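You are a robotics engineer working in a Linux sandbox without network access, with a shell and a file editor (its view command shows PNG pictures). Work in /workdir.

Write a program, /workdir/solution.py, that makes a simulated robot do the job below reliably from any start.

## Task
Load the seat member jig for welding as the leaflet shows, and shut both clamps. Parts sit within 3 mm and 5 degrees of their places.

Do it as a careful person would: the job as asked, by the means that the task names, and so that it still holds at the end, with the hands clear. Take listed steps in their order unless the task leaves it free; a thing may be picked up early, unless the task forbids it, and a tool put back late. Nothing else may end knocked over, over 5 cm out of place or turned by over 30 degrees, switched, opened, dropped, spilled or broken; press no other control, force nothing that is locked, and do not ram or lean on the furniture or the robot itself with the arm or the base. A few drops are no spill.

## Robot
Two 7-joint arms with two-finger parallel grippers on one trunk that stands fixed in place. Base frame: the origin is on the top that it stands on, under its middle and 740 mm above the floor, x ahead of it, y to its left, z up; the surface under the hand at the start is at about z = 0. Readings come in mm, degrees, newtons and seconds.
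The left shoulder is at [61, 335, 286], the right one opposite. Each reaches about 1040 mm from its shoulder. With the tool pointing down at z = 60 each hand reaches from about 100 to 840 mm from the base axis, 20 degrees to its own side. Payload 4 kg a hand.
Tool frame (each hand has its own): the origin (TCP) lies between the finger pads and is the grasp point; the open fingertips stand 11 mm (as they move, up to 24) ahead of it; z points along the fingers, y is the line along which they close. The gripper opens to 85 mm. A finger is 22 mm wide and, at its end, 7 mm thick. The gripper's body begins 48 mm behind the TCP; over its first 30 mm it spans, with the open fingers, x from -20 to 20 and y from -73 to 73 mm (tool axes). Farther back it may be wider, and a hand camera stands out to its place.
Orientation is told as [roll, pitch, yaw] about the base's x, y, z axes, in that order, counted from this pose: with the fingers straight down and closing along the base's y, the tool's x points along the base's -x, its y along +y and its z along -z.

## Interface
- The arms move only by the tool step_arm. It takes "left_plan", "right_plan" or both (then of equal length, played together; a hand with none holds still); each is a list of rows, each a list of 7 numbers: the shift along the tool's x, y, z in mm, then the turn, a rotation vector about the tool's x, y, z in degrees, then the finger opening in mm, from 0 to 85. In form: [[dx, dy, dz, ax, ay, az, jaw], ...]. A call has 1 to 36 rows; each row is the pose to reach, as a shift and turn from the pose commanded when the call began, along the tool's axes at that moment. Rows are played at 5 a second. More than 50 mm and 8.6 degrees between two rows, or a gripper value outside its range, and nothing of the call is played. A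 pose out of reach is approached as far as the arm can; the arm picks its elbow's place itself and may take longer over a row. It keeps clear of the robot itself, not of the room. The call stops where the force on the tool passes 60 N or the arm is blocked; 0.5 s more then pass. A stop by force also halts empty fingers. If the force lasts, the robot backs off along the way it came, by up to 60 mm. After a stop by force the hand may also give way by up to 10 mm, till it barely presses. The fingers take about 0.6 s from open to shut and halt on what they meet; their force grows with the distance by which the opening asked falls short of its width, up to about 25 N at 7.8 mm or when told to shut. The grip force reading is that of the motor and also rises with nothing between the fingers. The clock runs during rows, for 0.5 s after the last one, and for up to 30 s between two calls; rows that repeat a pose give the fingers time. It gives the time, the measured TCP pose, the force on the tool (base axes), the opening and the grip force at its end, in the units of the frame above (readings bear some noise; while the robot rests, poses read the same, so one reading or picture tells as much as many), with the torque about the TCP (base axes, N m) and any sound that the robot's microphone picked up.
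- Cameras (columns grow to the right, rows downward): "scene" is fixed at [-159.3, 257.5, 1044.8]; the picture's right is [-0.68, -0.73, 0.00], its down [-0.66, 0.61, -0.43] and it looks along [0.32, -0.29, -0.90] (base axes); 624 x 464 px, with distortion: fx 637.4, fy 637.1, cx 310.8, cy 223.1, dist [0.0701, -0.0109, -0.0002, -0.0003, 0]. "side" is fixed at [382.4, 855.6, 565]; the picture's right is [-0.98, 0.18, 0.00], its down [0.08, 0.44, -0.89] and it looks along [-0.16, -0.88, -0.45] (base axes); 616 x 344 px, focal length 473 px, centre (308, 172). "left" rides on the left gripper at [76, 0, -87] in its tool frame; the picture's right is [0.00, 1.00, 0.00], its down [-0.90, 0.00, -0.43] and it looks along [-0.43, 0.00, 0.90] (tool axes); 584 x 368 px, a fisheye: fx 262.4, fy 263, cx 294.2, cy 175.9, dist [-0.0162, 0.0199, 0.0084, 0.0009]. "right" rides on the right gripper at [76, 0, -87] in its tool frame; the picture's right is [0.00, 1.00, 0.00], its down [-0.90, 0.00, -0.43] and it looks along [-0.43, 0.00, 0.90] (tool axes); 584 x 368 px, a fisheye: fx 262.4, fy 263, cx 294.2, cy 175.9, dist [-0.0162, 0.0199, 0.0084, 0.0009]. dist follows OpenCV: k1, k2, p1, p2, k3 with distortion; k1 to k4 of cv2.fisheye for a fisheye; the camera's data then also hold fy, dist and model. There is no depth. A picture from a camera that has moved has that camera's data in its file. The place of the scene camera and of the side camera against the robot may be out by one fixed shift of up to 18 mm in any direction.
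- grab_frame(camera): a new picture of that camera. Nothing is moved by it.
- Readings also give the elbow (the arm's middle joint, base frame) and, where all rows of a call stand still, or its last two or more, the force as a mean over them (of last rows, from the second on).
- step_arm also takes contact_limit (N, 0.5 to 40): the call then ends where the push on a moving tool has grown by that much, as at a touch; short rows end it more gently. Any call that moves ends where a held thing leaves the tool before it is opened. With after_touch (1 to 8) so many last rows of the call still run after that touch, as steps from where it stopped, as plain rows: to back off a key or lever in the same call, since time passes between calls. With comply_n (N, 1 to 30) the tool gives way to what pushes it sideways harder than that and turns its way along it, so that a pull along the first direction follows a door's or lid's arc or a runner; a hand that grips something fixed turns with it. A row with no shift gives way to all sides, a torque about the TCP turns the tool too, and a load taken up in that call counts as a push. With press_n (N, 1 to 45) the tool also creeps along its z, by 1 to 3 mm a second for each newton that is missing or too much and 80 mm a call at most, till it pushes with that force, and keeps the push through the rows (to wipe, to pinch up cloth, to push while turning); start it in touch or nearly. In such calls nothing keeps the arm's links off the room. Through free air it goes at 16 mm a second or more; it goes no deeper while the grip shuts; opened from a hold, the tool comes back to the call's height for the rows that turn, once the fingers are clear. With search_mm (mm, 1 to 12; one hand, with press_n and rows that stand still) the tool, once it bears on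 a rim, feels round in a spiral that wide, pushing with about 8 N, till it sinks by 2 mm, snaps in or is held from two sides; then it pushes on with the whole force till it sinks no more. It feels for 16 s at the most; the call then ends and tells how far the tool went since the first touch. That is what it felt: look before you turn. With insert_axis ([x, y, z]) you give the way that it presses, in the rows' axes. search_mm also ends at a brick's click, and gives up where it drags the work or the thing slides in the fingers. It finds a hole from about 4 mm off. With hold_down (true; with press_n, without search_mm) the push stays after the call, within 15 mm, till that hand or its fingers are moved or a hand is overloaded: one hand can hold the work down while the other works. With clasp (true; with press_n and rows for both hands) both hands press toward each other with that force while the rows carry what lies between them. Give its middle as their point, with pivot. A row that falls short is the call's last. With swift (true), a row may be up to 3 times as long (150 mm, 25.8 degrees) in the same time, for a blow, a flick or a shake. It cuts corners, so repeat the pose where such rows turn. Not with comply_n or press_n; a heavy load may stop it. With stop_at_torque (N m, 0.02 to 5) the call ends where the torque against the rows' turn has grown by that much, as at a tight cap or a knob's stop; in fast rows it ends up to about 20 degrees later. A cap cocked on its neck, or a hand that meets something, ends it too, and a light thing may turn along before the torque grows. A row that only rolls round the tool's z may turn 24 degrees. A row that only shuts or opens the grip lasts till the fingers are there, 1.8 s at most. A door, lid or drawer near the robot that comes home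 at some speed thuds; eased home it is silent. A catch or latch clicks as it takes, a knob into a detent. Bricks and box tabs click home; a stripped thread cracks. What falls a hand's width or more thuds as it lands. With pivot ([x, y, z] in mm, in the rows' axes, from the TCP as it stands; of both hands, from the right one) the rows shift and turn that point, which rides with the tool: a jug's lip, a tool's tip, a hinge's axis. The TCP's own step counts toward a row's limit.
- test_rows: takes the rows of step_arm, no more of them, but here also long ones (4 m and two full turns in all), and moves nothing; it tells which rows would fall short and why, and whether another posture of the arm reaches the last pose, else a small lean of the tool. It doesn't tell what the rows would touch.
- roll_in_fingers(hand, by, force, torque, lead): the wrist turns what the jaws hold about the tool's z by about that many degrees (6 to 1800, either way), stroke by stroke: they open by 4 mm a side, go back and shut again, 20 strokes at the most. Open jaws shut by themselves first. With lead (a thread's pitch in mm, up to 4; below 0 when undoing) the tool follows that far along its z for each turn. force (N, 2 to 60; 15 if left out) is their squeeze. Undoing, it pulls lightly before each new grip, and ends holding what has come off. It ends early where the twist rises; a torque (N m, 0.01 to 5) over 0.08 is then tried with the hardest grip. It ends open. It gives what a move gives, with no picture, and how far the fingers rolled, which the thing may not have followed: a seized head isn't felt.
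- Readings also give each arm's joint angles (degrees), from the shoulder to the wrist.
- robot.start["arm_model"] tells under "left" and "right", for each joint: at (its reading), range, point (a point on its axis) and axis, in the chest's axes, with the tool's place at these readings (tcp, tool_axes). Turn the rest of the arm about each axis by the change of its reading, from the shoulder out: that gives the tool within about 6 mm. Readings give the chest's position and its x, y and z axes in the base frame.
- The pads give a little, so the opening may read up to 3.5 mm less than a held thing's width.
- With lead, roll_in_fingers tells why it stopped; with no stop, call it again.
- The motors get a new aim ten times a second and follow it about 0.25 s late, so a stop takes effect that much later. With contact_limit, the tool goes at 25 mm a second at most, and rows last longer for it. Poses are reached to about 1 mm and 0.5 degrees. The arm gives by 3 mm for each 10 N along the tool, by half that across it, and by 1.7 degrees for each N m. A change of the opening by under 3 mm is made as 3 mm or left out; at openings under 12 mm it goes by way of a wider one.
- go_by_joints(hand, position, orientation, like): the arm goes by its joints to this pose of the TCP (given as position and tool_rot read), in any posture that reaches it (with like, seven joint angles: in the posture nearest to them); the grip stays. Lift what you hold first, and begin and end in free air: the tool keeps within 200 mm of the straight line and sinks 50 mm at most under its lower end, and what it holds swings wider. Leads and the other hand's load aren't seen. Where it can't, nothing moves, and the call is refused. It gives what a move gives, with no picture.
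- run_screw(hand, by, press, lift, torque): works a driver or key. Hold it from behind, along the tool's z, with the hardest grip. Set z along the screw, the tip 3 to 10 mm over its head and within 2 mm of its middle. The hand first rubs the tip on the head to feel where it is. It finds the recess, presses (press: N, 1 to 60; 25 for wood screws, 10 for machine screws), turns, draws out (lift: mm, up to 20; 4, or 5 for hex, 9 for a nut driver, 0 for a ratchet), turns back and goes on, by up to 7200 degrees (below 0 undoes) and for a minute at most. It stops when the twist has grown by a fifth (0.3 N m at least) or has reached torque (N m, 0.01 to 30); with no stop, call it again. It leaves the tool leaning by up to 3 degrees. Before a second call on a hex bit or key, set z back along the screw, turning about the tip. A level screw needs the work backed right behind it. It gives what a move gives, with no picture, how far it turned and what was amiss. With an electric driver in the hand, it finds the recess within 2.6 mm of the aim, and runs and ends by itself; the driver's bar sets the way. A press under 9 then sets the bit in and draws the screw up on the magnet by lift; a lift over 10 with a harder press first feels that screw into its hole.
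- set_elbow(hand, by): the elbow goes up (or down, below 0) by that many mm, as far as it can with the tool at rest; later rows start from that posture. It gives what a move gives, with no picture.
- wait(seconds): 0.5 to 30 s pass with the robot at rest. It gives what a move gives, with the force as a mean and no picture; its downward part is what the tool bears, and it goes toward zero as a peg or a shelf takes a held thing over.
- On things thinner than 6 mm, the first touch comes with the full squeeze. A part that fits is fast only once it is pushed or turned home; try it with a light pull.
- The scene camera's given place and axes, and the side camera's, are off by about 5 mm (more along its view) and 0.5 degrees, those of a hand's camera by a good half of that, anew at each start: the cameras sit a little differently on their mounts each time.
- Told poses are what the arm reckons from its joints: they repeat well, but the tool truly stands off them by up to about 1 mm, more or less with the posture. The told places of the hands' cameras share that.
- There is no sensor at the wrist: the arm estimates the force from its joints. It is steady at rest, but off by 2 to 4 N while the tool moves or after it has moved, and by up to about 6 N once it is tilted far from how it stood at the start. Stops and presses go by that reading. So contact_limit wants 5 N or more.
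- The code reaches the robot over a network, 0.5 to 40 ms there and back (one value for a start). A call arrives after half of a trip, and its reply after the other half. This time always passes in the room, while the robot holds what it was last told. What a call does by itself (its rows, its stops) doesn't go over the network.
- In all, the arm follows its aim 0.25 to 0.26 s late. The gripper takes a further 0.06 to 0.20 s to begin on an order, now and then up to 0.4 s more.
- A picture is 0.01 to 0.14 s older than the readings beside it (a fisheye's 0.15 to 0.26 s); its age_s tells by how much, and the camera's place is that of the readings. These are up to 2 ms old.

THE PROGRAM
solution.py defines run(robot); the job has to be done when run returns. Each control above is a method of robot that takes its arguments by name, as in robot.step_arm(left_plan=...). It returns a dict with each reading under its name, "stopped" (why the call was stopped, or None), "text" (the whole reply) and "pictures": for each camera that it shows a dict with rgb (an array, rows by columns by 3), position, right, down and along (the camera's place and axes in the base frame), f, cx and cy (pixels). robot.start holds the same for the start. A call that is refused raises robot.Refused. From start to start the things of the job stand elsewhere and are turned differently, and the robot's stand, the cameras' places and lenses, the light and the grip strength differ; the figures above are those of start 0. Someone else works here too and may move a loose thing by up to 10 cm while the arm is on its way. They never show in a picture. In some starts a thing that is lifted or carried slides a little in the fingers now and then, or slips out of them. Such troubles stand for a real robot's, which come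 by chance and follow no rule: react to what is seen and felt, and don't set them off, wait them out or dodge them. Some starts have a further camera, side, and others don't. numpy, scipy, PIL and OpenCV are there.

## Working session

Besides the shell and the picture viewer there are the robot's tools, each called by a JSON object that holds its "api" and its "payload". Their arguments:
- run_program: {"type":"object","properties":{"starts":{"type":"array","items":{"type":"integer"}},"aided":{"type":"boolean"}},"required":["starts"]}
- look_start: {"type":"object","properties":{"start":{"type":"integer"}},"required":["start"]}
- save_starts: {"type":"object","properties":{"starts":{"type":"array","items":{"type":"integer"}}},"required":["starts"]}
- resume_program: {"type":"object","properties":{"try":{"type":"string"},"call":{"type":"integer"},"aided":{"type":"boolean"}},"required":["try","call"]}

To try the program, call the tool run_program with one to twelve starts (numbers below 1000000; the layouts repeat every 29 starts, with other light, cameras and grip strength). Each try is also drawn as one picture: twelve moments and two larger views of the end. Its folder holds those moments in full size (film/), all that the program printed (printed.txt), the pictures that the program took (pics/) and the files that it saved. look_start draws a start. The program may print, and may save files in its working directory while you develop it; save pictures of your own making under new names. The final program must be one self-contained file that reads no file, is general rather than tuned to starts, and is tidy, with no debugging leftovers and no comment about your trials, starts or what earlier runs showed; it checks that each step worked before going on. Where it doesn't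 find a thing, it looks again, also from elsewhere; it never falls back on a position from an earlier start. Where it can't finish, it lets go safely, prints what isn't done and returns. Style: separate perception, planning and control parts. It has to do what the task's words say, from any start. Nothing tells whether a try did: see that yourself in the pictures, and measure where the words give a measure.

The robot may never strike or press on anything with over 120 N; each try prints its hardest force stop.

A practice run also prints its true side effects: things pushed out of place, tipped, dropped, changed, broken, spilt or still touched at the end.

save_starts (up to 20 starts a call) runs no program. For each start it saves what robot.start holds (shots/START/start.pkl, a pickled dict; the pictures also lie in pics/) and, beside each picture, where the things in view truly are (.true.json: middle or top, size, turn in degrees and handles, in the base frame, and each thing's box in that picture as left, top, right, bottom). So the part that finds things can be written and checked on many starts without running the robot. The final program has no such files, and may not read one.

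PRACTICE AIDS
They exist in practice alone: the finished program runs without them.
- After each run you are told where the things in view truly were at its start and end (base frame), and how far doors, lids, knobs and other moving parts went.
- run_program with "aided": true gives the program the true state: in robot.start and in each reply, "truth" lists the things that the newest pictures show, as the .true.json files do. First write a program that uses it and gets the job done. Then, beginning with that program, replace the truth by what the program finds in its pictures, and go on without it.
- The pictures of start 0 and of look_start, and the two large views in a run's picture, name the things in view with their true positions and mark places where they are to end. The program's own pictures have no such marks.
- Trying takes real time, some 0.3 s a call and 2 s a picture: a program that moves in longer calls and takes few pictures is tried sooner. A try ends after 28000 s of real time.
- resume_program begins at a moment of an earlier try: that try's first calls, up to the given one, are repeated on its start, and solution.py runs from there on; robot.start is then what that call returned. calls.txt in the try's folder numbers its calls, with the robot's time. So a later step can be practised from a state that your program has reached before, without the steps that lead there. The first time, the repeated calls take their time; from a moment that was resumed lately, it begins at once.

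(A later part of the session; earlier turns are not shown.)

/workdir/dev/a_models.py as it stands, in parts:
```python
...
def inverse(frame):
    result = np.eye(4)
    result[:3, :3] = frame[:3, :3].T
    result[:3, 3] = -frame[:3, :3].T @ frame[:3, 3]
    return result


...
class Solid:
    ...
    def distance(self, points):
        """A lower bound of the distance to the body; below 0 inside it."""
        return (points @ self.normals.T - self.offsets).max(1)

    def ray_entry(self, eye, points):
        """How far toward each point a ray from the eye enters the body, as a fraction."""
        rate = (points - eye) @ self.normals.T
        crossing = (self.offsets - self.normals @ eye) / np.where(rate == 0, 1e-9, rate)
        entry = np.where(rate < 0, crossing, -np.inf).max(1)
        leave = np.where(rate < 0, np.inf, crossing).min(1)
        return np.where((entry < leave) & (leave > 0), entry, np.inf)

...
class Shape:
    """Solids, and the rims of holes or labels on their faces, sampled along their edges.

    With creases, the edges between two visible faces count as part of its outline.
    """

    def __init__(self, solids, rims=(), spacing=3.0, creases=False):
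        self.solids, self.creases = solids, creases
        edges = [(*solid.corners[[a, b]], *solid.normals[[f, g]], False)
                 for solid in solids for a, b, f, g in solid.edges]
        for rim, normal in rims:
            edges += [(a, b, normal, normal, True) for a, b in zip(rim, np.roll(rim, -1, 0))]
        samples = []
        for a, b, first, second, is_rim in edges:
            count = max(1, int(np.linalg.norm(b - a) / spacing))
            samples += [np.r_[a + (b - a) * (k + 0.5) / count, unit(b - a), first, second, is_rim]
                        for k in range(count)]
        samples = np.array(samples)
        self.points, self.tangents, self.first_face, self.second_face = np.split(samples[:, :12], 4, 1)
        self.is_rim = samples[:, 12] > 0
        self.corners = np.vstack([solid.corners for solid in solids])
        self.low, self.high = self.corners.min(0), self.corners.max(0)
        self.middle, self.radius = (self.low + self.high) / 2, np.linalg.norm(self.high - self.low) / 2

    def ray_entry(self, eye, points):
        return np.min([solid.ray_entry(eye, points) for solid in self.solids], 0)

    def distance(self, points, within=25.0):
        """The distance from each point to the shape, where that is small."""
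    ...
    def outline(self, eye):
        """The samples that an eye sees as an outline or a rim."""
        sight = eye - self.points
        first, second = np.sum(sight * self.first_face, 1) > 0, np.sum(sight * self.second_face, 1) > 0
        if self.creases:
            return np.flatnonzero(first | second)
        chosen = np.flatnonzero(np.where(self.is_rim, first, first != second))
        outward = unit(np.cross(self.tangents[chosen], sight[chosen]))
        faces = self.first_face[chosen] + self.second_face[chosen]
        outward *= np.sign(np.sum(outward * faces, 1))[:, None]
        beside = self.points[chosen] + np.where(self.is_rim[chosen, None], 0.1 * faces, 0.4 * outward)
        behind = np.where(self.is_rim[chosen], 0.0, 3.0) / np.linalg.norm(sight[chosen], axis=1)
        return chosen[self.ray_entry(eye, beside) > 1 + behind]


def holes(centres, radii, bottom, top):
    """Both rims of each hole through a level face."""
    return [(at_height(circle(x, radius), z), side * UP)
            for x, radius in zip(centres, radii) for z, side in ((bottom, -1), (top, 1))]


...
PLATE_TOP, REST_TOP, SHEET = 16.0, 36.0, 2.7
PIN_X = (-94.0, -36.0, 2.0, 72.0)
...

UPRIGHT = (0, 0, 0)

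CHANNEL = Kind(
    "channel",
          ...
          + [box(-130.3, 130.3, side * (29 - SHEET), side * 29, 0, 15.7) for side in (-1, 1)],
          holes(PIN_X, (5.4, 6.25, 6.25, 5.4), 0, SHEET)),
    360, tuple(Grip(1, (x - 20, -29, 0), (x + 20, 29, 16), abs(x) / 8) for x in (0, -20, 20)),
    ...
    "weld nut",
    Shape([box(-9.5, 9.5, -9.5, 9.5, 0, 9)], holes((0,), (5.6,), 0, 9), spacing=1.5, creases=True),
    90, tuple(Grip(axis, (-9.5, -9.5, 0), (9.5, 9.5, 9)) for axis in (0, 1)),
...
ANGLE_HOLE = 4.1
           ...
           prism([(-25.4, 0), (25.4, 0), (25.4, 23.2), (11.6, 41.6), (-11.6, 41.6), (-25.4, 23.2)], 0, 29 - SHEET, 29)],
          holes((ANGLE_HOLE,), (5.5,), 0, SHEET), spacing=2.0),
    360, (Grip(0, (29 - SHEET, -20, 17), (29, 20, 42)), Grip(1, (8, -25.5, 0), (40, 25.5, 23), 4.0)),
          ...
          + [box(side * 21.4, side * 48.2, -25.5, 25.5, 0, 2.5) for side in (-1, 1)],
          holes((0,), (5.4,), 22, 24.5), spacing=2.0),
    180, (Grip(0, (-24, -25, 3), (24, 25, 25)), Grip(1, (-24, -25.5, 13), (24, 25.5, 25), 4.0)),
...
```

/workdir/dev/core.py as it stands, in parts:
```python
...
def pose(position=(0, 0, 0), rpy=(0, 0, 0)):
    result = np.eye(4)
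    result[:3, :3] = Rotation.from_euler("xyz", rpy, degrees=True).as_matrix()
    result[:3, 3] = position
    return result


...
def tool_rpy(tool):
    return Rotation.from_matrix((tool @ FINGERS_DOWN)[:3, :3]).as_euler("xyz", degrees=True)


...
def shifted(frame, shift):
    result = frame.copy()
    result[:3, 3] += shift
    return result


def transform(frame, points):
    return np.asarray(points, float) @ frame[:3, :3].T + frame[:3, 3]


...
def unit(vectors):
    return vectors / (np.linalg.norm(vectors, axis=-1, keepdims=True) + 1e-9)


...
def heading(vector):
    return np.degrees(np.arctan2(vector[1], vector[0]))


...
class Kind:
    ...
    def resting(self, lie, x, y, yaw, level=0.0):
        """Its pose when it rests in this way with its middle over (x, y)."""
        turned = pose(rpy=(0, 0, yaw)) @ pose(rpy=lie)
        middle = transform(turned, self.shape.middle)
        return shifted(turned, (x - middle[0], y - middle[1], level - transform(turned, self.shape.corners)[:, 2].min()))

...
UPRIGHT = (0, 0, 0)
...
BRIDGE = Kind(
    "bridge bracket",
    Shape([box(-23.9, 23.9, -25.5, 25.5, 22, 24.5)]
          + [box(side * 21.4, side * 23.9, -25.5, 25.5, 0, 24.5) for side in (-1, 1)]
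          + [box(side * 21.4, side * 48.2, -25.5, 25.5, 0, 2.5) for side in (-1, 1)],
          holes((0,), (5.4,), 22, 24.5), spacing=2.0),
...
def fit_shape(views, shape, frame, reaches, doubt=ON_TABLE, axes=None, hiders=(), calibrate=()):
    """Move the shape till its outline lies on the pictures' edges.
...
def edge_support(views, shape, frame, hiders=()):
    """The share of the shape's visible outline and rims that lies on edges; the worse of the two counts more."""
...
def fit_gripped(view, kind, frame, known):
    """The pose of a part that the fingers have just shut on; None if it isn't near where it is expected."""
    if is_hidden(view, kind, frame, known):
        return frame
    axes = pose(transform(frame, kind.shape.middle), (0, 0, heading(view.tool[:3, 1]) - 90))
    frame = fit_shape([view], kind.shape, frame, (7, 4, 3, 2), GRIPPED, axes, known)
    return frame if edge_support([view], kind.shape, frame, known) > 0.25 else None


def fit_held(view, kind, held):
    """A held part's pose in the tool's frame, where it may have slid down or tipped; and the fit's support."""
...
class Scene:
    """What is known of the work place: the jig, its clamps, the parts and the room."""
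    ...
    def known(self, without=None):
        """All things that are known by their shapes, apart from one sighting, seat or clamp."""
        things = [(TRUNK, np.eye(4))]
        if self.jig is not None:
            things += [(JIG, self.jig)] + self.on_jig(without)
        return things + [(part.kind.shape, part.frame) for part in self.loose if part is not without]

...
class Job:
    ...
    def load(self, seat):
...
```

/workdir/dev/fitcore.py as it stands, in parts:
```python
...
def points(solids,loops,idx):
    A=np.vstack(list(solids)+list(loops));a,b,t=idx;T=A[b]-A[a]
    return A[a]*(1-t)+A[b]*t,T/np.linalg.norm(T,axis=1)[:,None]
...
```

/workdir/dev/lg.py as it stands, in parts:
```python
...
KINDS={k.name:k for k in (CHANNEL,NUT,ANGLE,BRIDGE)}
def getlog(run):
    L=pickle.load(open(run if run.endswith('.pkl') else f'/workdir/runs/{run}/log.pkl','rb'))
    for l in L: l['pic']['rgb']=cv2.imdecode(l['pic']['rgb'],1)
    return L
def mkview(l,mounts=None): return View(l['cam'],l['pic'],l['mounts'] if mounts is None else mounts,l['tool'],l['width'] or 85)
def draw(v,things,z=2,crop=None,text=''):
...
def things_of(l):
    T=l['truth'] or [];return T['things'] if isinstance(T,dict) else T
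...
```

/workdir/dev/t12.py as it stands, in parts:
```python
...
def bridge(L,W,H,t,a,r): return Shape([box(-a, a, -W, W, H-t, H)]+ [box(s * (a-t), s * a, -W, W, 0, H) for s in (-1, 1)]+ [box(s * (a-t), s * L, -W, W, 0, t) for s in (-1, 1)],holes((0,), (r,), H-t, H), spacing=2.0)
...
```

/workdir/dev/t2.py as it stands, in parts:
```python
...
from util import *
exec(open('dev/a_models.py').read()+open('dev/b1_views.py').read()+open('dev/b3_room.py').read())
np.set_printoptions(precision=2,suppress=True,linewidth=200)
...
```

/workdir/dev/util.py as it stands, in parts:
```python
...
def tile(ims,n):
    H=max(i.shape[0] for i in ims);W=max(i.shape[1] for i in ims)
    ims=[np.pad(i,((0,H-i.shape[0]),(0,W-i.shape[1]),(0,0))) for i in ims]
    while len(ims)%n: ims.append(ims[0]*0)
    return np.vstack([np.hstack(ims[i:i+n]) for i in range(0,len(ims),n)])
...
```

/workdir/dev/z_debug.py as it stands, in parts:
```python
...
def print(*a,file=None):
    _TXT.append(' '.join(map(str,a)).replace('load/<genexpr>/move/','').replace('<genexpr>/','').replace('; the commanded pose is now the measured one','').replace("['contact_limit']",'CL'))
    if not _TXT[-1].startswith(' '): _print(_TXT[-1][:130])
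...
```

View /workdir/pics/a.png

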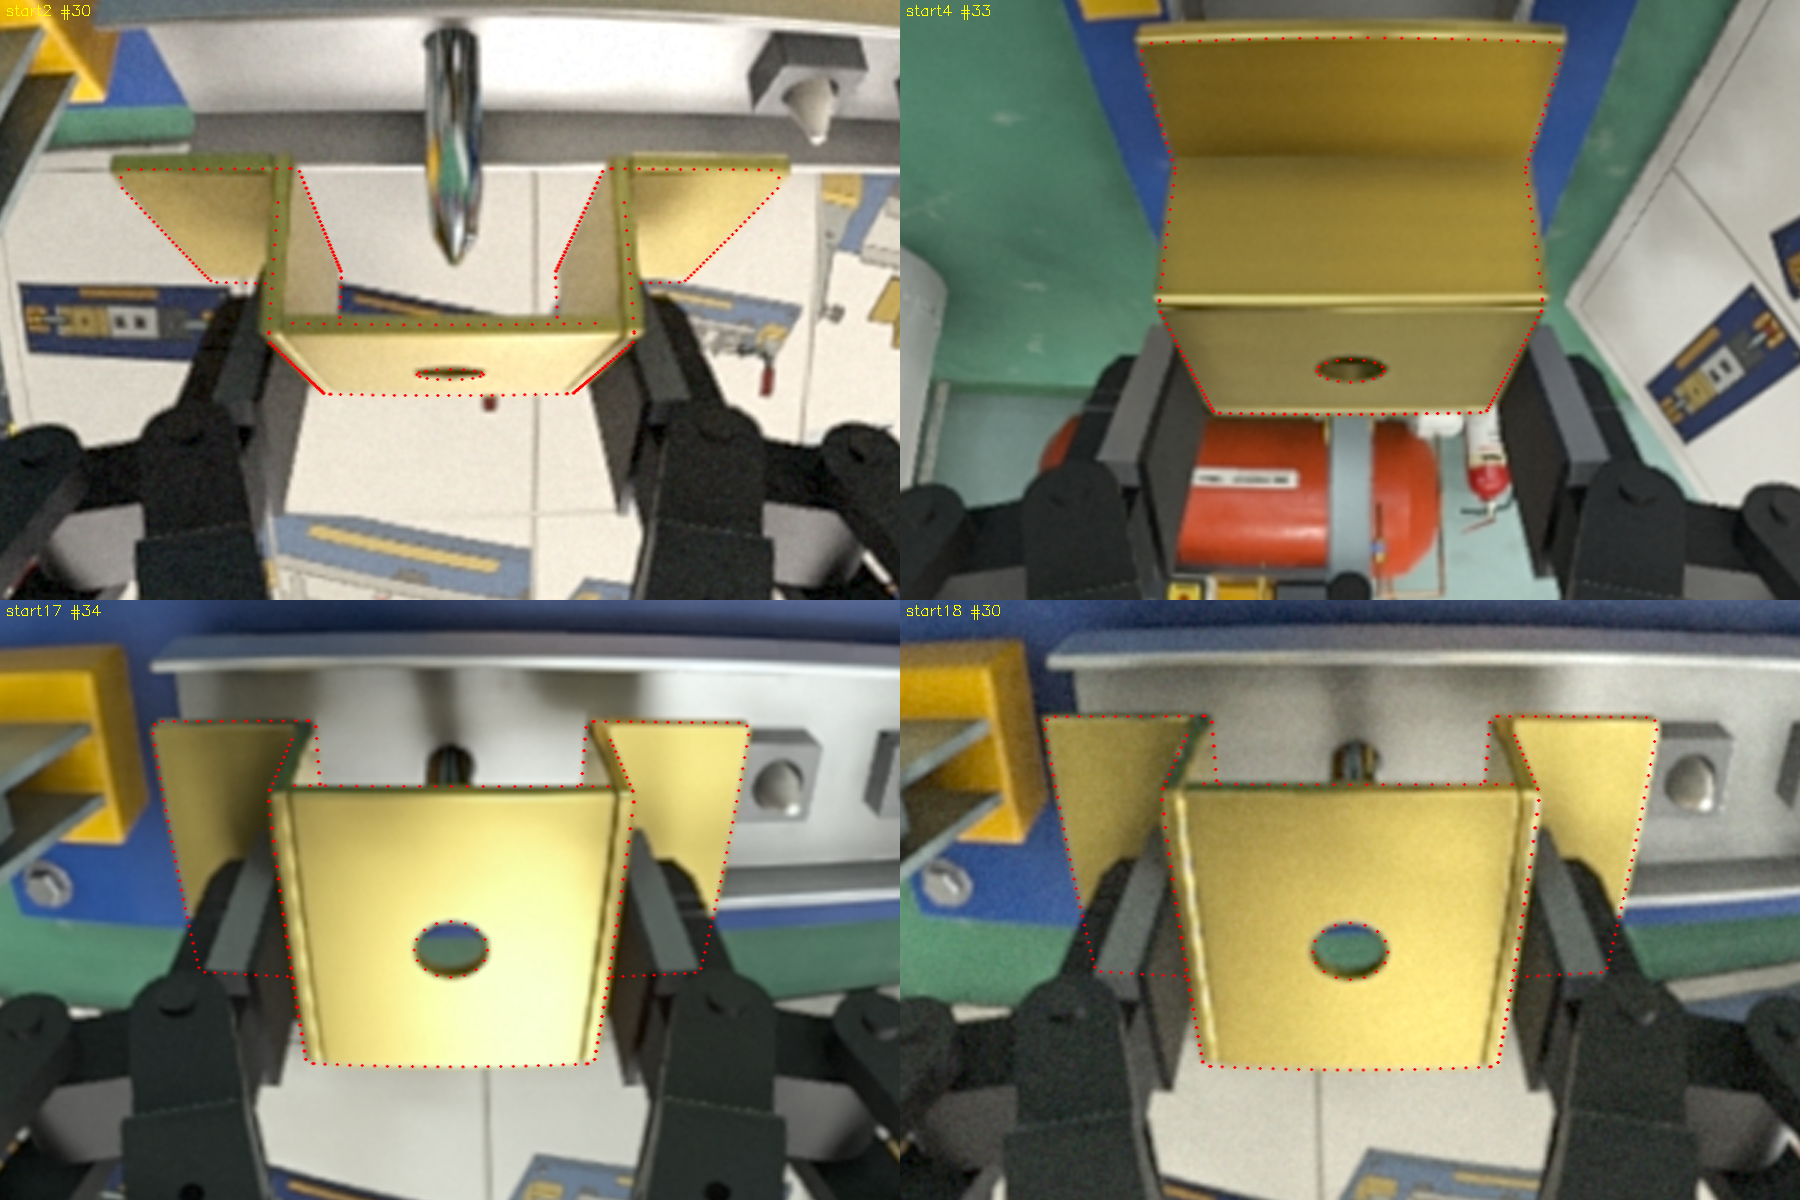

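```bash
cd /workdir && cat > dev/t22.py <<'EOF'
from lg import *
import glob
D=[]
for run in sorted(glob.glob('/workdir/runs/013_*')):
    name=run.split('/')[-1];L=getlog(name)
    for n,l in enumerate(L):
        if l.get('kind')!='bridge bracket' or 'check_seat' in l['tag'] or 'look_round' in l['tag'] or l['tag']=='load/look': continue
        P=[t for t in things_of(l) if 'bridge' in t['name']]
        if P and ('held0' in l or 'expected' in l or 'take' in l['tag']): D.append((name,n,l,P[0]))
pickle.dump(D,open('/workdir/data/bridge.pkl','wb'))
EOF
cat > dev/t23.py <<'EOF'
from lg import *
D=pickle.load(open('/workdir/data/bridge.pkl','rb'))
def tones(v,mode):
    r,g,b=np.moveaxis(v.rgb,-1,0)
    if mode==1: v.tones=(0.4*(r-b))[...,None].repeat(2,2)*np.float32([1,0])
    if mode==2: v.tones=np.dstack([0.4*(r-b),0.4*(g-b)])*0.7
    if mode==3: s=np.sqrt(v.rgb*255+800);v.tones=np.dstack([s[...,0]-s[...,2],s[...,1]-s[...,2]])*0.5
    v.tones=np.ascontiguousarray(v.tones,np.float32)
res={}
for name,n,l,t in D:
    out=[];R=pose(rpy=(0,0,heading(l['tool'][:3,1])-90))[:3,:3]*[-1,1,1]
    for mode in range(4):
        v=mkview(l);tones(v,mode)
        if 'held0' in l: w='held';h,s=fit_held(v,BRIDGE,l['held0']);f=l['tool']@h
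        elif 'expected' in l:
            w='grip';f=fit_gripped(v,BRIDGE,l['expected'],[])
            if f is None: break
            s=edge_support([v],BRIDGE.shape,f)
        else:
            w='conf';f0=[f for k,f in l['loose'] if 'bridge' in k][0];f=fit_shape([v],BRIDGE.shape,f0,(8,5,3,2));s=edge_support([v],BRIDGE.shape,f)
        e=(np.array(t['centre'])-transform(f,BRIDGE.shape.middle))@R
        if np.linalg.norm(e)>20: break
        out.append(f'{e[0]:5.1f} {e[1]:5.1f} {e[2]:5.1f} s{s:.2f}');res.setdefault((w,mode),[]).append(np.r_[e,s])
    if round(np.degrees(np.arccos(-l['tool'][2,2])))>10: print(name[4:],n,w,round(np.degrees(np.arccos(-l['tool'][2,2]))),' | '.join(out))
for k,e in sorted(res.items()): print(k,np.mean(e,0),np.std(e,0))
EOF
cd dev && python t22.py && python t23.py
```

```text
start10 39 conf 24   1.5  -0.7   0.7 s0.70 |   1.1  -0.8   0.7 s0.60 |   1.0  -0.7   0.7 s0.53 |   0.8  -0.6   0.7 s0.26
start10 40 grip 24   0.9   0.2   0.7 s0.81 |   1.6   0.2   0.7 s0.58 |   1.6   0.2   0.7 s0.53 |   1.2   0.5   0.7 s0.51
start14 41 conf 12  -0.2  -0.1   0.7 s0.64 |  -0.3  -0.0   0.7 s0.53 |  -0.2  -0.0   0.7 s0.44 |  -0.1  -0.2   0.7 s0.18
start14 42 grip 12   1.3  -0.5   0.7 s0.77 |   1.1  -0.4   0.7 s0.43 |   1.2  -0.4   0.7 s0.27 |   0.4  -0.3   0.7 s0.47
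start14 43 held 12   0.3  -1.2   1.2 s0.61 |   0.2  -1.1   1.0 s0.32 |   0.3  -1.1   1.1 s0.23 |   0.1  -1.2   1.0 s0.67
start2 28 conf 42   1.9  -0.5   0.7 s0.68 |   1.2  -0.3   0.7 s0.62 |   0.9  -0.3   0.7 s0.59 |   0.6  -0.3   0.7 s0.42
start2 29 grip 42   4.3   0.1   0.7 s0.73 |   3.5   0.4   0.7 s0.33 |   3.9   0.4   0.7 s0.26 |   2.4   0.4   0.7 s0.36
start2 30 held 42   3.9  -0.8  -0.3 s0.75 |   3.9  -0.8  -0.2 s0.50 |   3.9  -0.8  -0.1 s0.41 |   3.8  -0.9  -0.1 s0.56
start2 31 held 43   3.3  -0.4   0.0 s0.73 |   3.5  -0.3   0.1 s0.41 |   3.5  -0.3   0.1 s0.31 |   3.4  -0.4   0.2 s0.54
start4 31 conf 36   4.6   0.7   0.7 s0.81 |   4.6   0.1   0.7 s0.78 |   4.7   0.1   0.7 s0.67 |   4.0   0.3   0.7 s0.26
start4 32 grip 36   4.7   0.1   0.7 s0.79 |   4.9   0.2   0.7 s0.63 |   5.0   0.2   0.7 s0.54 |   3.6  -0.0   0.7 s0.40
start4 33 held 36   3.5   0.6   0.9 s0.78 |   3.5   0.7   0.9 s0.25 |   3.5   0.7   0.8 s0.19 |   3.5   0.6   0.7 s0.39
('conf', 0) [ 0.93 -0.37  0.75  0.8 ] [1.12 0.52 0.   0.08]
('conf', 1) [ 0.82 -0.31  0.75  0.65] [1.08 0.46 0.   0.06]
('conf', 2) [ 0.78 -0.3   0.75  0.59] [1.09 0.46 0.   0.09]
('conf', 3) [ 0.51 -0.28  0.75  0.3 ] [1.02 0.6  0.   0.08]
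('grip', 0) [ 1.7  -0.03  0.75  0.77] [1.24 0.56 0.   0.08]
('grip', 1) [ 1.71 -0.01  0.75  0.62] [1.13 0.54 0.   0.11]
('grip', 2) [ 1.73 -0.    0.75  0.57] [1.19 0.54 0.   0.14]
('grip', 3) [1.24 0.13 0.75 0.47] [0.96 0.55 0.   0.09]
('held', 0) [ 1.2  -0.4   0.25  0.81] [0.96 0.61 0.38 0.08]
('held', 1) [ 1.43 -0.42  0.37  0.61] [0.94 0.61 0.37 0.12]
('held', 2) [ 1.43 -0.42  0.41  0.59] [0.96 0.62 0.38 0.14]
('held', 3) [ 1.24 -0.39  0.33  0.56] [0.98 0.62 0.5  0.08]
```

```bash
cd /workdir && cat > dev/t24.py <<'EOF'
from lg import *
D=pickle.load(open('/workdir/data/bridge.pkl','rb'));ims=[]
for name,n,l,t in D:
    if (name[4:],n) in (('start4',31),('start4',32),('start2',29),('start17',33)):
        v=mkview(l);f=BRIDGE.resting(UPRIGHT,*t['centre'][:2],t['yaw']);print(name,n,t,l['mounts'][l['cam']],l['tool'][:3,3],tool_rpy(l['tool']))
        ims.append(draw(v,[(BRIDGE.shape,f)],3,(transform(f,BRIDGE.shape.middle),450,300),f'{name[4:]} #{n}'))
cv2.imwrite('/workdir/pics/a.png',tile(ims,2))
EOF
cd dev && python t24.py
```

```text
013_start17 33 {'name': 'gold bridge bracket', 'centre': [713.0, 506.0, 13.0], 'size': [96.0, 51.0, 25.0], 'yaw': -20.0, 'tilt': 0, 'foot_top_z': [0.0, 25.0]} [ 0.02  2.58  0.28  0.1   0.28 -0.03] [713.5 506.7  26.2] [ 0.1  0.1 69.9]
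013_start2 29 {'name': 'gold bridge bracket', 'centre': [670.0, 603.0, 13.0], 'size': [96.0, 51.0, 25.0], 'yaw': -158.0, 'tilt': 0, 'foot_top_z': [0.0, 25.0]} [-0.75  3.21 -3.09 -0.16 -0.09  0.07] [672.1 599.4  28.7] [ -0.2 -41.9 112. ]
013_start4 31 {'name': 'gold bridge bracket', 'centre': [262.0, -394.0, 13.0], 'size': [96.0, 51.0, 25.0], 'yaw': 121.0, 'tilt': 0, 'foot_top_z': [0.0, 25.0]} [-0.84  4.55 -0.73 -0.14 -0.21  0.06] [ 280.5 -424.7   83.4] [ -0.1 -35.9 121.1]
013_start4 32 {'name': 'gold bridge bracket', 'centre': [262.0, -393.0, 13.0], 'size': [96.0, 51.0, 25.0], 'yaw': 121.0, 'tilt': 0, 'foot_top_z': [0.0, 25.0]} [-0.84  4.55 -0.73 -0.14 -0.21  0.06] [ 262.  -393.5   38.6] [ -0.1 -35.9 120.1]
```

View /workdir/pics/a.png

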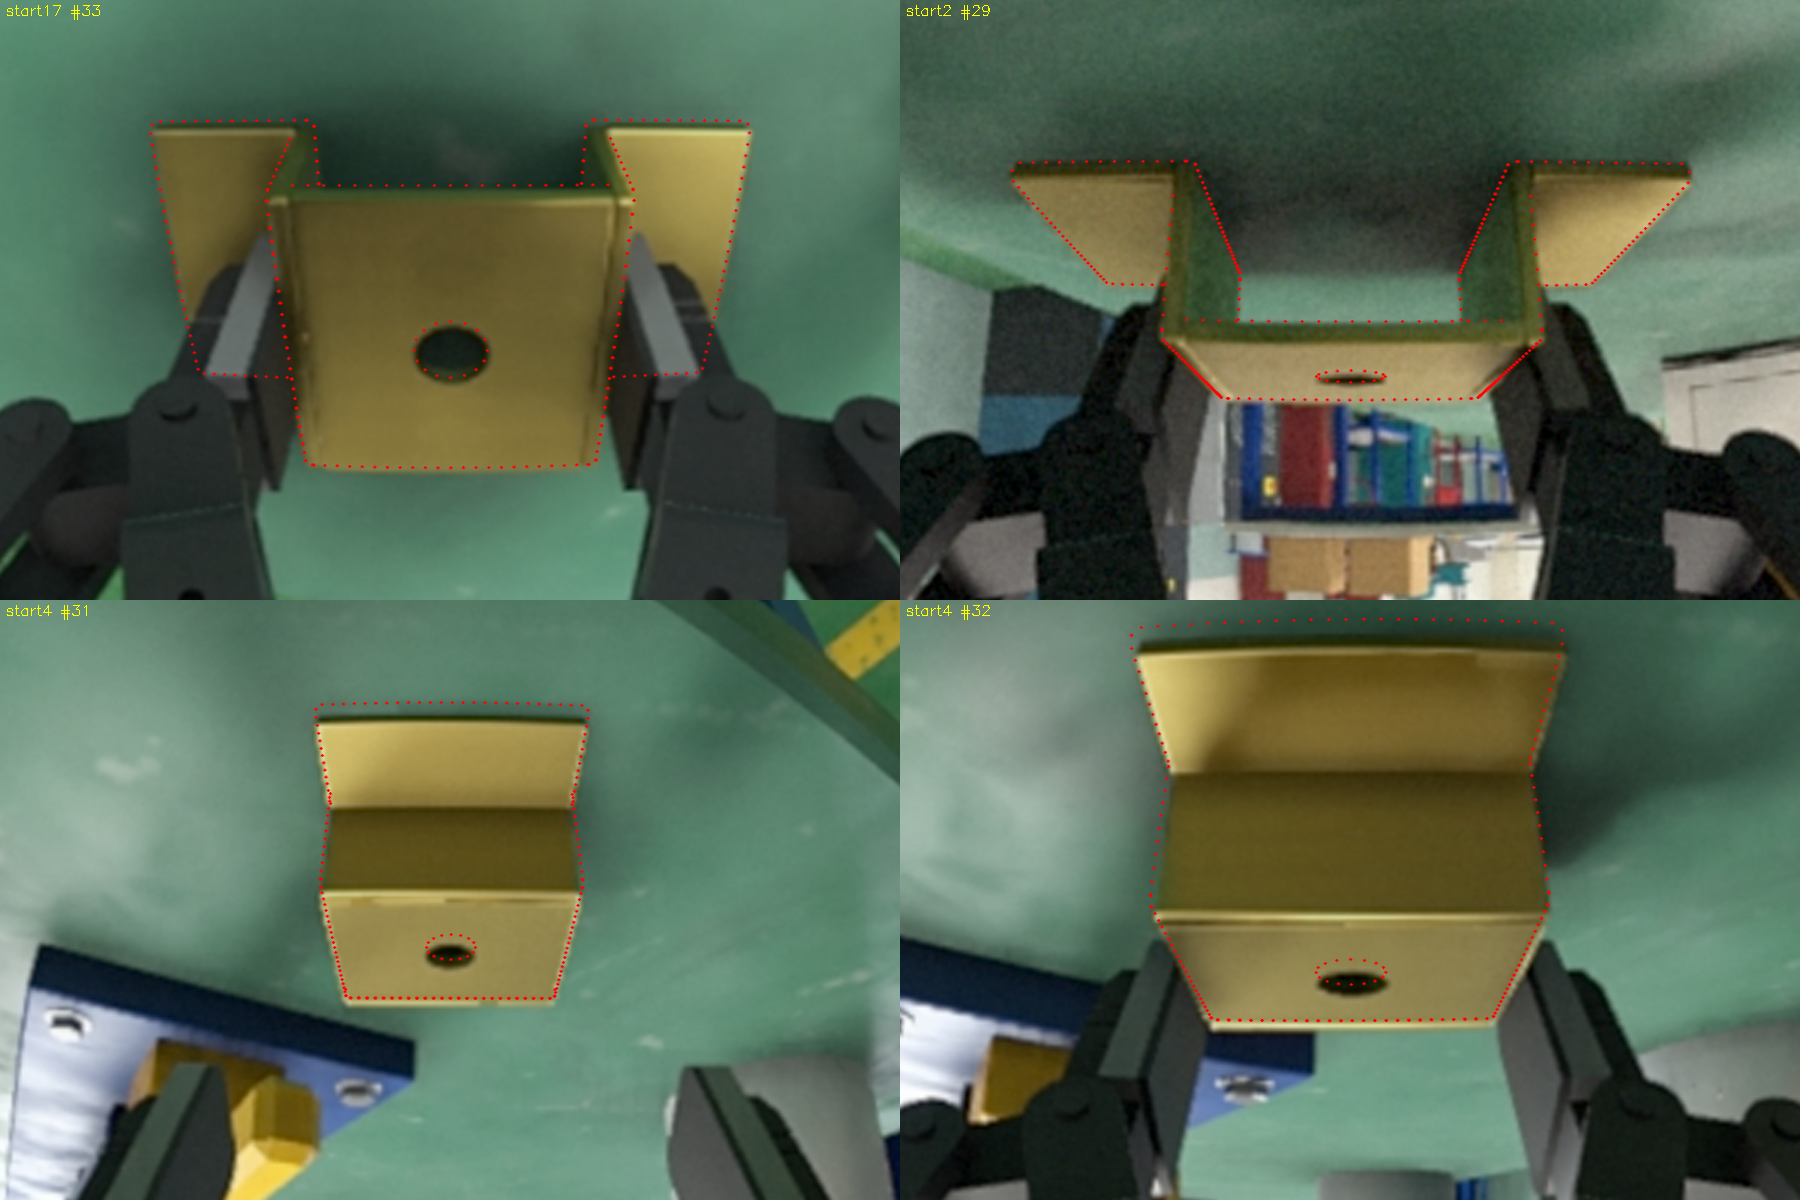

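```bash
cd /workdir && cat > dev/t22.py <<'EOF'
from lg import *
import glob
D=[]
for run in sorted(glob.glob('/workdir/runs/013_*')):
    name=run.split('/')[-1];L=getlog(name)
    for n,l in enumerate(L[:-2]):
        a,b,c=L[n:n+3]
        if 'expected' in b and 'held0' in c and 'seen' in a and 'deliver' in c['tag']:
            k=KINDS[a['kind']];s=min([f for kk,f in a['loose'] if kk==k.name],key=lambda f:np.linalg.norm((f-a['seen'])[:3,3]))
            tr=[]
            for x,f in ((a,s),(b,b['seen']),(c,c['tool']@c['held1'])):
                m=transform(f,k.shape.middle);P=[t for t in things_of(x) if k.name in t['name'] and np.linalg.norm(m-t['centre'])<15]
                tr.append(np.array(P[0]['centre']) if P else np.full(3,np.nan))
            D.append((name,n,k.name,s,[a,b,c],tr))
pickle.dump(D,open('/workdir/data/picks.pkl','wb'));print(len(D))
EOF
cat > dev/t23.py <<'EOF'
from lg import *
import copy
D=pickle.load(open('/workdir/data/picks.pkl','rb'))
res={}
for name,n,kn,s,(a,b,c),tr in D:
    k=KINDS[kn];sc=Scene();sc.jig=a['jig'];known=sc.known()
    ax=lambda l: pose(rpy=(0,0,heading(l['tool'][:3,1])-90))[:3,:3]*[-1,1,1]
    err=lambda f,i,l: ((tr[i]-transform(f,k.shape.middle))@ax(l))
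    va,vb,vc=map(mkview,(a,b,c));elev=np.degrees(np.arcsin(unit(vb.eye-transform(s,k.shape.middle))[2]))
    g=('low' if elev<35 else 'steep')
    res.setdefault((kn,g,'survey'),[]).append(err(s,0,a))
    # expected pose in the shut fingers, with x from the survey
    e=b['expected'];x=ax(b)[:,0];e=shifted(e,x*(x@(transform(s,k.shape.middle)-transform(e,k.shape.middle))))
    for cre in (0,1):
        sh=copy.copy(k.shape);sh.creases=bool(cre)
        for dx,dz in ((8,1e-3),(0.4,0.3)):
            f=fit_shape([va],sh,s,(5,3,2,2),np.array([dx,dx,dz,1e-3,1e-3,dx]),hiders=known);res.setdefault((kn,g,f'conf cre{cre} {dx} {dz}'),[]).append(err(f,0,a))
            axes=pose(transform(e,sh.middle),(0,0,heading(b['tool'][:3,1])-90))
            f=fit_shape([vb],sh,e,(5,3,2,2),np.array([dx,.4,dz,1e-3,1e-3,.7]),axes,known);res.setdefault((kn,g,f'grip cre{cre} {dx} {dz}'),[]).append(err(f,1,b))
for k,e in sorted(res.items()): e=np.array(e);print(k[0][:5],k[1],k[2].ljust(22),len(e),'x %.2f +-%.2f  max %.1f  z %.2f'%(np.nanmean(e[:,0]),np.nanstd(e[:,0]),np.nanmax(abs(e[:,0])),np.nanmean(e[:,2])))
EOF
cd dev && python t22.py && python t23.py 2>/dev/null
```

```text
64
angle steep conf cre0 0.4 0.3      13 x 0.01 +-1.18  max 3.5  z 0.20
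angle steep conf cre0 8 0.001      13 x 0.26 +-0.89  max 2.2  z 0.20
angle steep conf cre1 0.4 0.3      13 x -0.02 +-1.13  max 3.2  z 0.20
angle steep conf cre1 8 0.001      13 x 0.18 +-0.81  max 2.1  z 0.20
angle steep grip cre0 0.4 0.3      13 x 0.05 +-1.04  max 3.1  z 0.13
angle steep grip cre0 8 0.001      13 x 0.51 +-0.83  max 1.6  z 0.20
angle steep grip cre1 0.4 0.3      13 x -0.08 +-0.97  max 3.0  z 0.15
angle steep grip cre1 8 0.001      13 x 0.07 +-0.89  max 2.4  z 0.20
angle steep survey                 13 x -0.04 +-1.16  max 3.5  z 0.20
bridg low conf cre0 0.4 0.3      2 x 0.74 +-1.25  max 2.0  z 0.28
bridg low conf cre0 8 0.001      2 x 2.86 +-1.77  max 4.6  z 0.75
bridg low conf cre1 0.4 0.3      2 x 0.62 +-1.20  max 1.8  z 0.42
bridg low conf cre1 8 0.001      2 x 1.10 +-1.55  max 2.7  z 0.75
bridg low grip cre0 0.4 0.3      2 x 0.54 +-0.67  max 1.2  z 0.14
bridg low grip cre0 8 0.001      2 x 1.17 +-1.10  max 2.3  z 0.75
bridg low grip cre1 0.4 0.3      2 x 0.52 +-0.72  max 1.2  z 0.17
bridg low grip cre1 8 0.001      2 x 1.09 +-1.36  max 2.5  z 0.75
bridg low survey                 2 x 0.33 +-0.85  max 1.2  z 0.75
bridg steep conf cre0 0.4 0.3      13 x 0.30 +-0.55  max 1.0  z 0.70
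bridg steep conf cre0 8 0.001      13 x 0.56 +-0.60  max 1.4  z 0.75
bridg steep conf cre1 0.4 0.3      13 x 0.19 +-0.54  max 0.9  z 0.67
bridg steep conf cre1 8 0.001      13 x 0.34 +-0.55  max 1.1  z 0.75
bridg steep grip cre0 0.4 0.3      13 x 0.57 +-0.41  max 1.6  z 0.55
bridg steep grip cre0 8 0.001      13 x 1.22 +-0.69  max 2.9  z 0.75
bridg steep grip cre1 0.4 0.3      13 x 0.43 +-0.52  max 1.7  z 0.57
bridg steep grip cre1 8 0.001      13 x 0.65 +-0.61  max 2.1  z 0.75
bridg steep survey                 13 x -0.22 +-0.58  max 1.5  z 0.75
chann low conf cre0 0.4 0.3      2 x 0.19 +-0.39  max 0.6  z -0.09
chann low conf cre0 8 0.001      2 x 0.36 +-0.39  max 0.8  z 0.15
chann low conf cre1 0.4 0.3      2 x 0.02 +-0.39  max 0.4  z -0.42
chann low conf cre1 8 0.001      2 x 0.36 +-0.40  max 0.8  z 0.15
chann low grip cre0 0.4 0.3      2 x 0.17 +-0.23  max 0.4  z -0.35
chann low grip cre0 8 0.001      2 x 1.10 +-0.11  max 1.2  z 0.15
chann low grip cre1 0.4 0.3      2 x 0.08 +-0.18  max 0.3  z -0.52
chann low grip cre1 8 0.001      2 x 1.15 +-0.18  max 1.3  z 0.15
chann low survey                 2 x 0.19 +-0.50  max 0.7  z 0.15
chann steep conf cre0 0.4 0.3      10 x 0.06 +-0.70  max 1.3  z 0.17
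chann steep conf cre0 8 0.001      10 x 0.07 +-0.68  max 1.3  z 0.15
chann steep conf cre1 0.4 0.3      10 x 0.02 +-0.71  max 1.3  z -0.08
chann steep conf cre1 8 0.001      10 x 0.08 +-0.68  max 1.3  z 0.15
chann steep grip cre0 0.4 0.3      10 x 0.21 +-0.71  max 1.9  z 0.14
chann steep grip cre0 8 0.001      10 x 0.28 +-0.61  max 1.5  z 0.15
chann steep grip cre1 0.4 0.3      10 x 0.17 +-0.71  max 1.9  z -0.06
chann steep grip cre1 8 0.001      10 x 0.28 +-0.60  max 1.5  z 0.15
chann steep survey                 10 x -0.01 +-0.78  max 1.5  z 0.15
weld  steep conf cre0 0.4 0.3      24 x 0.20 +-0.84  max 2.8  z 0.47
weld  steep conf cre0 8 0.001      24 x 0.54 +-0.81  max 1.9  z 0.50
weld  steep conf cre1 0.4 0.3      24 x 0.20 +-0.80  max 2.6  z 0.47
weld  steep conf cre1 8 0.001      24 x 0.41 +-0.79  max 1.9  z 0.50
weld  steep grip cre0 0.4 0.3      24 x 0.33 +-0.74  max 2.8  z 0.42
weld  steep grip cre0 8 0.001      24 x 0.86 +-0.76  max 2.5  z 0.50
weld  steep grip cre1 0.4 0.3      24 x 0.36 +-0.73  max 2.8  z 0.40
weld  steep grip cre1 8 0.001      24 x 0.80 +-0.76  max 2.4  z 0.50
weld  steep survey                 24 x 0.05 +-0.89  max 3.0  z 0.50
```

```bash
cd /workdir && python - <<'EOF'
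import re
p='dev/a_models.py';s=open(p).read()
s=s.replace('''    With creases, the edges between two visible faces count as part of its outline.
    """

    def __init__(self, solids, rims=(), spacing=3.0, creases=False):
        self.solids, self.creases = solids, creases
''','''    To an eye within creases_within of it, the edges between two visible faces count as outline too.
    """

    def __init__(self, solids, rims=(), spacing=3.0, creases_within=0.0):
        self.solids, self.creases_within = solids, creases_within
''')
s=s.replace('''        self.middle, self.radius = (self.low + self.high) / 2, np.linalg.norm(self.high - self.low) / 2

''','''        self.middle, self.radius = (self.low + self.high) / 2, np.linalg.norm(self.high - self.low) / 2
        across = 0.3 * (self.first_face - self.second_face)
        self.is_crease = np.minimum(self.distance(self.points + across), self.distance(self.points - across)) > 0

''')
s=s.replace('''        if self.creases:
            return np.flatnonzero(first | second)
''','''        if np.linalg.norm(eye - self.middle) < self.creases_within:
            chosen = np.flatnonzero((first | second) & (self.is_crease | self.is_rim))
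            beside = self.points[chosen] + 0.1 * (self.first_face[chosen] + self.second_face[chosen])
            return chosen[self.ray_entry(eye, beside) > 1]
''')
s=s.replace("spacing=1.5, creases=True),","1.5, np.inf),")
s=s.replace("holes(PIN_X, (5.4, 6.25, 6.25, 5.4), 0, SHEET)),","holes(PIN_X, (5.4, 6.25, 6.25, 5.4), 0, SHEET), 3.0, CLOSE_BY),")
s=s.replace("holes((ANGLE_HOLE,), (5.5,), 0, SHEET), spacing=2.0),","holes((ANGLE_HOLE,), (5.5,), 0, SHEET), 2.0, CLOSE_BY),")
s=s.replace("holes((0,), (5.4,), 22, 24.5), spacing=2.0),","holes((0,), (5.4,), 22, 24.5), 2.0, CLOSE_BY),")
s=s.replace("UPRIGHT = (0, 0, 0)\n","UPRIGHT = (0, 0, 0)\nCLOSE_BY = 210.0\n")
open(p,'w').write(s)
EOF
cat > dev/t23.py <<'EOF'
from lg import *
import copy
D=pickle.load(open('/workdir/data/picks.pkl','rb'))
res={}
for name,n,kn,s,(a,b,c),tr in D:
    k=KINDS[kn];sc=Scene();sc.jig=a['jig'];known=sc.known()
    ax=lambda l: pose(rpy=(0,0,heading(l['tool'][:3,1])-90))[:3,:3]*[-1,1,1]
    err=lambda f,i,l,v: np.r_[(tr[i]-transform(f,k.shape.middle))@ax(l),edge_support([v],k.shape,f,known if i<2 else ())]
    va,vb,vc=map(mkview,(a,b,c));elev=np.degrees(np.arcsin(unit(vb.eye-transform(s,k.shape.middle))[2]))
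    g=('low' if elev<35 else 'steep');sh=k.shape
    for dx,dz in ((8,1e-3),(1.0,0.3),(.5,.3)):
        f=fit_shape([va],sh,s,(8,5,3,2),np.array([dx,dx,dz,1e-3,1e-3,3*dx]),hiders=known);res.setdefault((kn,g,f'conf {dx} {dz}'),[]).append(err(f,0,a,va))
        e=b['expected'];x=ax(b)[:,0];e=shifted(e,x*(x@(transform(f,k.shape.middle)-transform(e,k.shape.middle))))
        axes=pose(transform(e,sh.middle),(0,0,heading(b['tool'][:3,1])-90))
        f=fit_shape([vb],sh,e,(7,4,3,2),np.array([dx,.4,dz,1e-3,1e-3,.7]),axes,known);res.setdefault((kn,g,f'grip {dx} {dz}'),[]).append(err(f,1,b,vb))
        h,sup=fit_held(vc,k,inverse(b['tool'])@f);res.setdefault((kn,g,f'held {dx} {dz}'),[]).append(err(c['tool']@h,2,c,vc))
for k,e in sorted(res.items()): e=np.array(e);print(k[0][:5],k[1],k[2].ljust(14),len(e),'x %.2f +-%.2f  max %.1f  z %.2f +-%.2f sup %.2f min %.2f'%(np.nanmean(e[:,0]),np.nanstd(e[:,0]),np.nanmax(abs(e[:,0])),np.nanmean(e[:,2]),np.nanstd(e[:,2]),e[:,3].mean(),e[:,3].min()))
EOF
cd dev && python t23.py 2>&1 | tail -60
```

```text
angle steep conf 0.5 0.3   13 x 0.09 +-0.86  max 1.9  z 0.19 +-0.07 sup 0.75 min 0.33
angle steep conf 1.0 0.3   13 x 0.16 +-0.80  max 2.0  z 0.19 +-0.03 sup 0.77 min 0.62
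angle steep conf 8 0.001   13 x 0.17 +-0.84  max 2.1  z 0.20 +-0.00 sup 0.77 min 0.65
angle steep grip 0.5 0.3   13 x 0.27 +-0.51  max 0.9  z 0.12 +-0.09 sup 0.75 min 0.24
angle steep grip 1.0 0.3   13 x 0.33 +-0.53  max 0.8  z 0.16 +-0.05 sup 0.76 min 0.24
angle steep grip 8 0.001   13 x 0.36 +-0.52  max 0.9  z 0.20 +-0.00 sup 0.75 min 0.23
angle steep held 0.5 0.3   13 x -0.03 +-0.56  max 1.1  z -0.14 +-0.72 sup 0.76 min 0.27
angle steep held 1.0 0.3   13 x 0.00 +-0.59  max 1.1  z -0.08 +-0.67 sup 0.76 min 0.26
angle steep held 8 0.001   13 x 0.01 +-0.58  max 1.1  z -0.06 +-0.67 sup 0.76 min 0.26
bridg low conf 0.5 0.3   2 x 0.70 +-1.32  max 2.0  z 0.48 +-0.13 sup 0.65 min 0.61
bridg low conf 1.0 0.3   2 x 0.89 +-1.53  max 2.4  z 0.59 +-0.03 sup 0.64 min 0.61
bridg low conf 8 0.001   2 x 1.13 +-1.56  max 2.7  z 0.75 +-0.00 sup 0.61 min 0.58
bridg low grip 0.5 0.3   2 x 0.62 +-1.05  max 1.7  z 0.25 +-0.19 sup 0.66 min 0.61
bridg low grip 1.0 0.3   2 x 0.47 +-1.39  max 1.9  z 0.27 +-0.11 sup 0.64 min 0.58
bridg low grip 8 0.001   2 x 1.05 +-1.33  max 2.4  z 0.75 +-0.00 sup 0.43 min 0.32
bridg low held 0.5 0.3   2 x 0.03 +-0.51  max 0.5  z -0.18 +-0.25 sup 0.84 min 0.80
bridg low held 1.0 0.3   2 x -0.08 +-0.70  max 0.8  z -0.18 +-0.29 sup 0.83 min 0.79
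bridg low held 8 0.001   2 x 0.27 +-0.65  max 0.9  z -0.09 +-0.32 sup 0.81 min 0.80
bridg steep conf 0.5 0.3   13 x 0.25 +-0.54  max 1.0  z 0.72 +-0.12 sup 0.78 min 0.62
bridg steep conf 1.0 0.3   13 x 0.33 +-0.55  max 1.1  z 0.77 +-0.10 sup 0.78 min 0.63
bridg steep conf 8 0.001   13 x 0.35 +-0.55  max 1.1  z 0.75 +-0.00 sup 0.78 min 0.64
bridg steep grip 0.5 0.3   13 x 0.59 +-0.56  max 1.9  z 0.65 +-0.16 sup 0.79 min 0.66
bridg steep grip 1.0 0.3   13 x 0.64 +-0.58  max 2.0  z 0.68 +-0.13 sup 0.79 min 0.70
bridg steep grip 8 0.001   13 x 0.68 +-0.62  max 2.2  z 0.75 +-0.00 sup 0.78 min 0.71
bridg steep held 0.5 0.3   13 x 0.48 +-0.58  max 1.2  z 0.05 +-0.44 sup 0.85 min 0.73
bridg steep held 1.0 0.3   13 x 0.49 +-0.58  max 1.2  z 0.07 +-0.44 sup 0.85 min 0.74
bridg steep held 8 0.001   13 x 0.51 +-0.59  max 1.2  z 0.09 +-0.44 sup 0.85 min 0.74
chann low conf 0.5 0.3   2 x 0.07 +-0.34  max 0.4  z -0.26 +-0.10 sup 0.86 min 0.83
chann low conf 1.0 0.3   2 x 0.01 +-0.26  max 0.3  z -0.28 +-0.12 sup 0.86 min 0.84
chann low conf 8 0.001   2 x 0.36 +-0.38  max 0.7  z 0.15 +-0.00 sup 0.80 min 0.74
chann low grip 0.5 0.3   2 x -0.00 +-0.00  max 0.0  z -0.51 +-0.19 sup 0.85 min 0.85
chann low grip 1.0 0.3   2 x 0.03 +-0.23  max 0.3  z -0.50 +-0.22 sup 0.86 min 0.85
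chann low grip 8 0.001   2 x 1.08 +-0.10  max 1.2  z 0.15 +-0.00 sup 0.67 min 0.57
chann low held 0.5 0.3   2 x -0.34 +-0.30  max 0.6  z -1.08 +-0.29 sup 0.80 min 0.76
chann low held 1.0 0.3   2 x -0.34 +-0.16  max 0.5  z -1.07 +-0.31 sup 0.81 min 0.77
chann low held 8 0.001   2 x 0.43 +-0.51  max 0.9  z -0.97 +-0.33 sup 0.71 min 0.61
chann steep conf 0.5 0.3   10 x 0.05 +-0.69  max 1.2  z 0.05 +-0.07 sup 0.82 min 0.76
chann steep conf 1.0 0.3   10 x 0.05 +-0.67  max 1.2  z 0.06 +-0.06 sup 0.83 min 0.77
chann steep conf 8 0.001   10 x 0.08 +-0.68  max 1.3  z 0.15 +-0.00 sup 0.82 min 0.75
chann steep grip 0.5 0.3   10 x 0.22 +-0.65  max 1.7  z 0.04 +-0.11 sup 0.76 min 0.72
chann steep grip 1.0 0.3   10 x 0.24 +-0.62  max 1.5  z 0.04 +-0.11 sup 0.76 min 0.72
chann steep grip 8 0.001   10 x 0.28 +-0.60  max 1.5  z 0.15 +-0.00 sup 0.75 min 0.69
chann steep held 0.5 0.3   10 x 0.32 +-0.69  max 1.7  z -0.43 +-0.45 sup 0.78 min 0.74
chann steep held 1.0 0.3   10 x 0.33 +-0.67  max 1.6  z -0.42 +-0.44 sup 0.78 min 0.74
chann steep held 8 0.001   10 x 0.35 +-0.66  max 1.6  z -0.42 +-0.43 sup 0.78 min 0.74
weld  steep conf 0.5 0.3   24 x 0.26 +-0.78  max 2.4  z 0.47 +-0.06 sup 0.60 min 0.47
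weld  steep conf 1.0 0.3   24 x 0.38 +-0.79  max 2.0  z 0.49 +-0.02 sup 0.63 min 0.48
weld  steep conf 8 0.001   24 x 0.41 +-0.79  max 1.9  z 0.50 +-0.00 sup 0.62 min 0.48
weld  steep grip 0.5 0.3   24 x 0.59 +-0.71  max 2.4  z 0.43 +-0.06 sup 0.65 min 0.48
weld  steep grip 1.0 0.3   24 x 0.73 +-0.74  max 2.2  z 0.47 +-0.02 sup 0.66 min 0.47
weld  steep grip 8 0.001   24 x 0.79 +-0.75  max 2.3  z 0.50 +-0.00 sup 0.66 min 0.47
weld  steep held 0.5 0.3   24 x 0.63 +-0.77  max 2.2  z -0.18 +-0.71 sup 0.73 min 0.63
weld  steep held 1.0 0.3   24 x 0.76 +-0.80  max 2.1  z -0.01 +-0.68 sup 0.73 min 0.63
weld  steep held 8 0.001   24 x 0.82 +-0.85  max 2.6  z 0.07 +-0.69 sup 0.72 min 0.63
```

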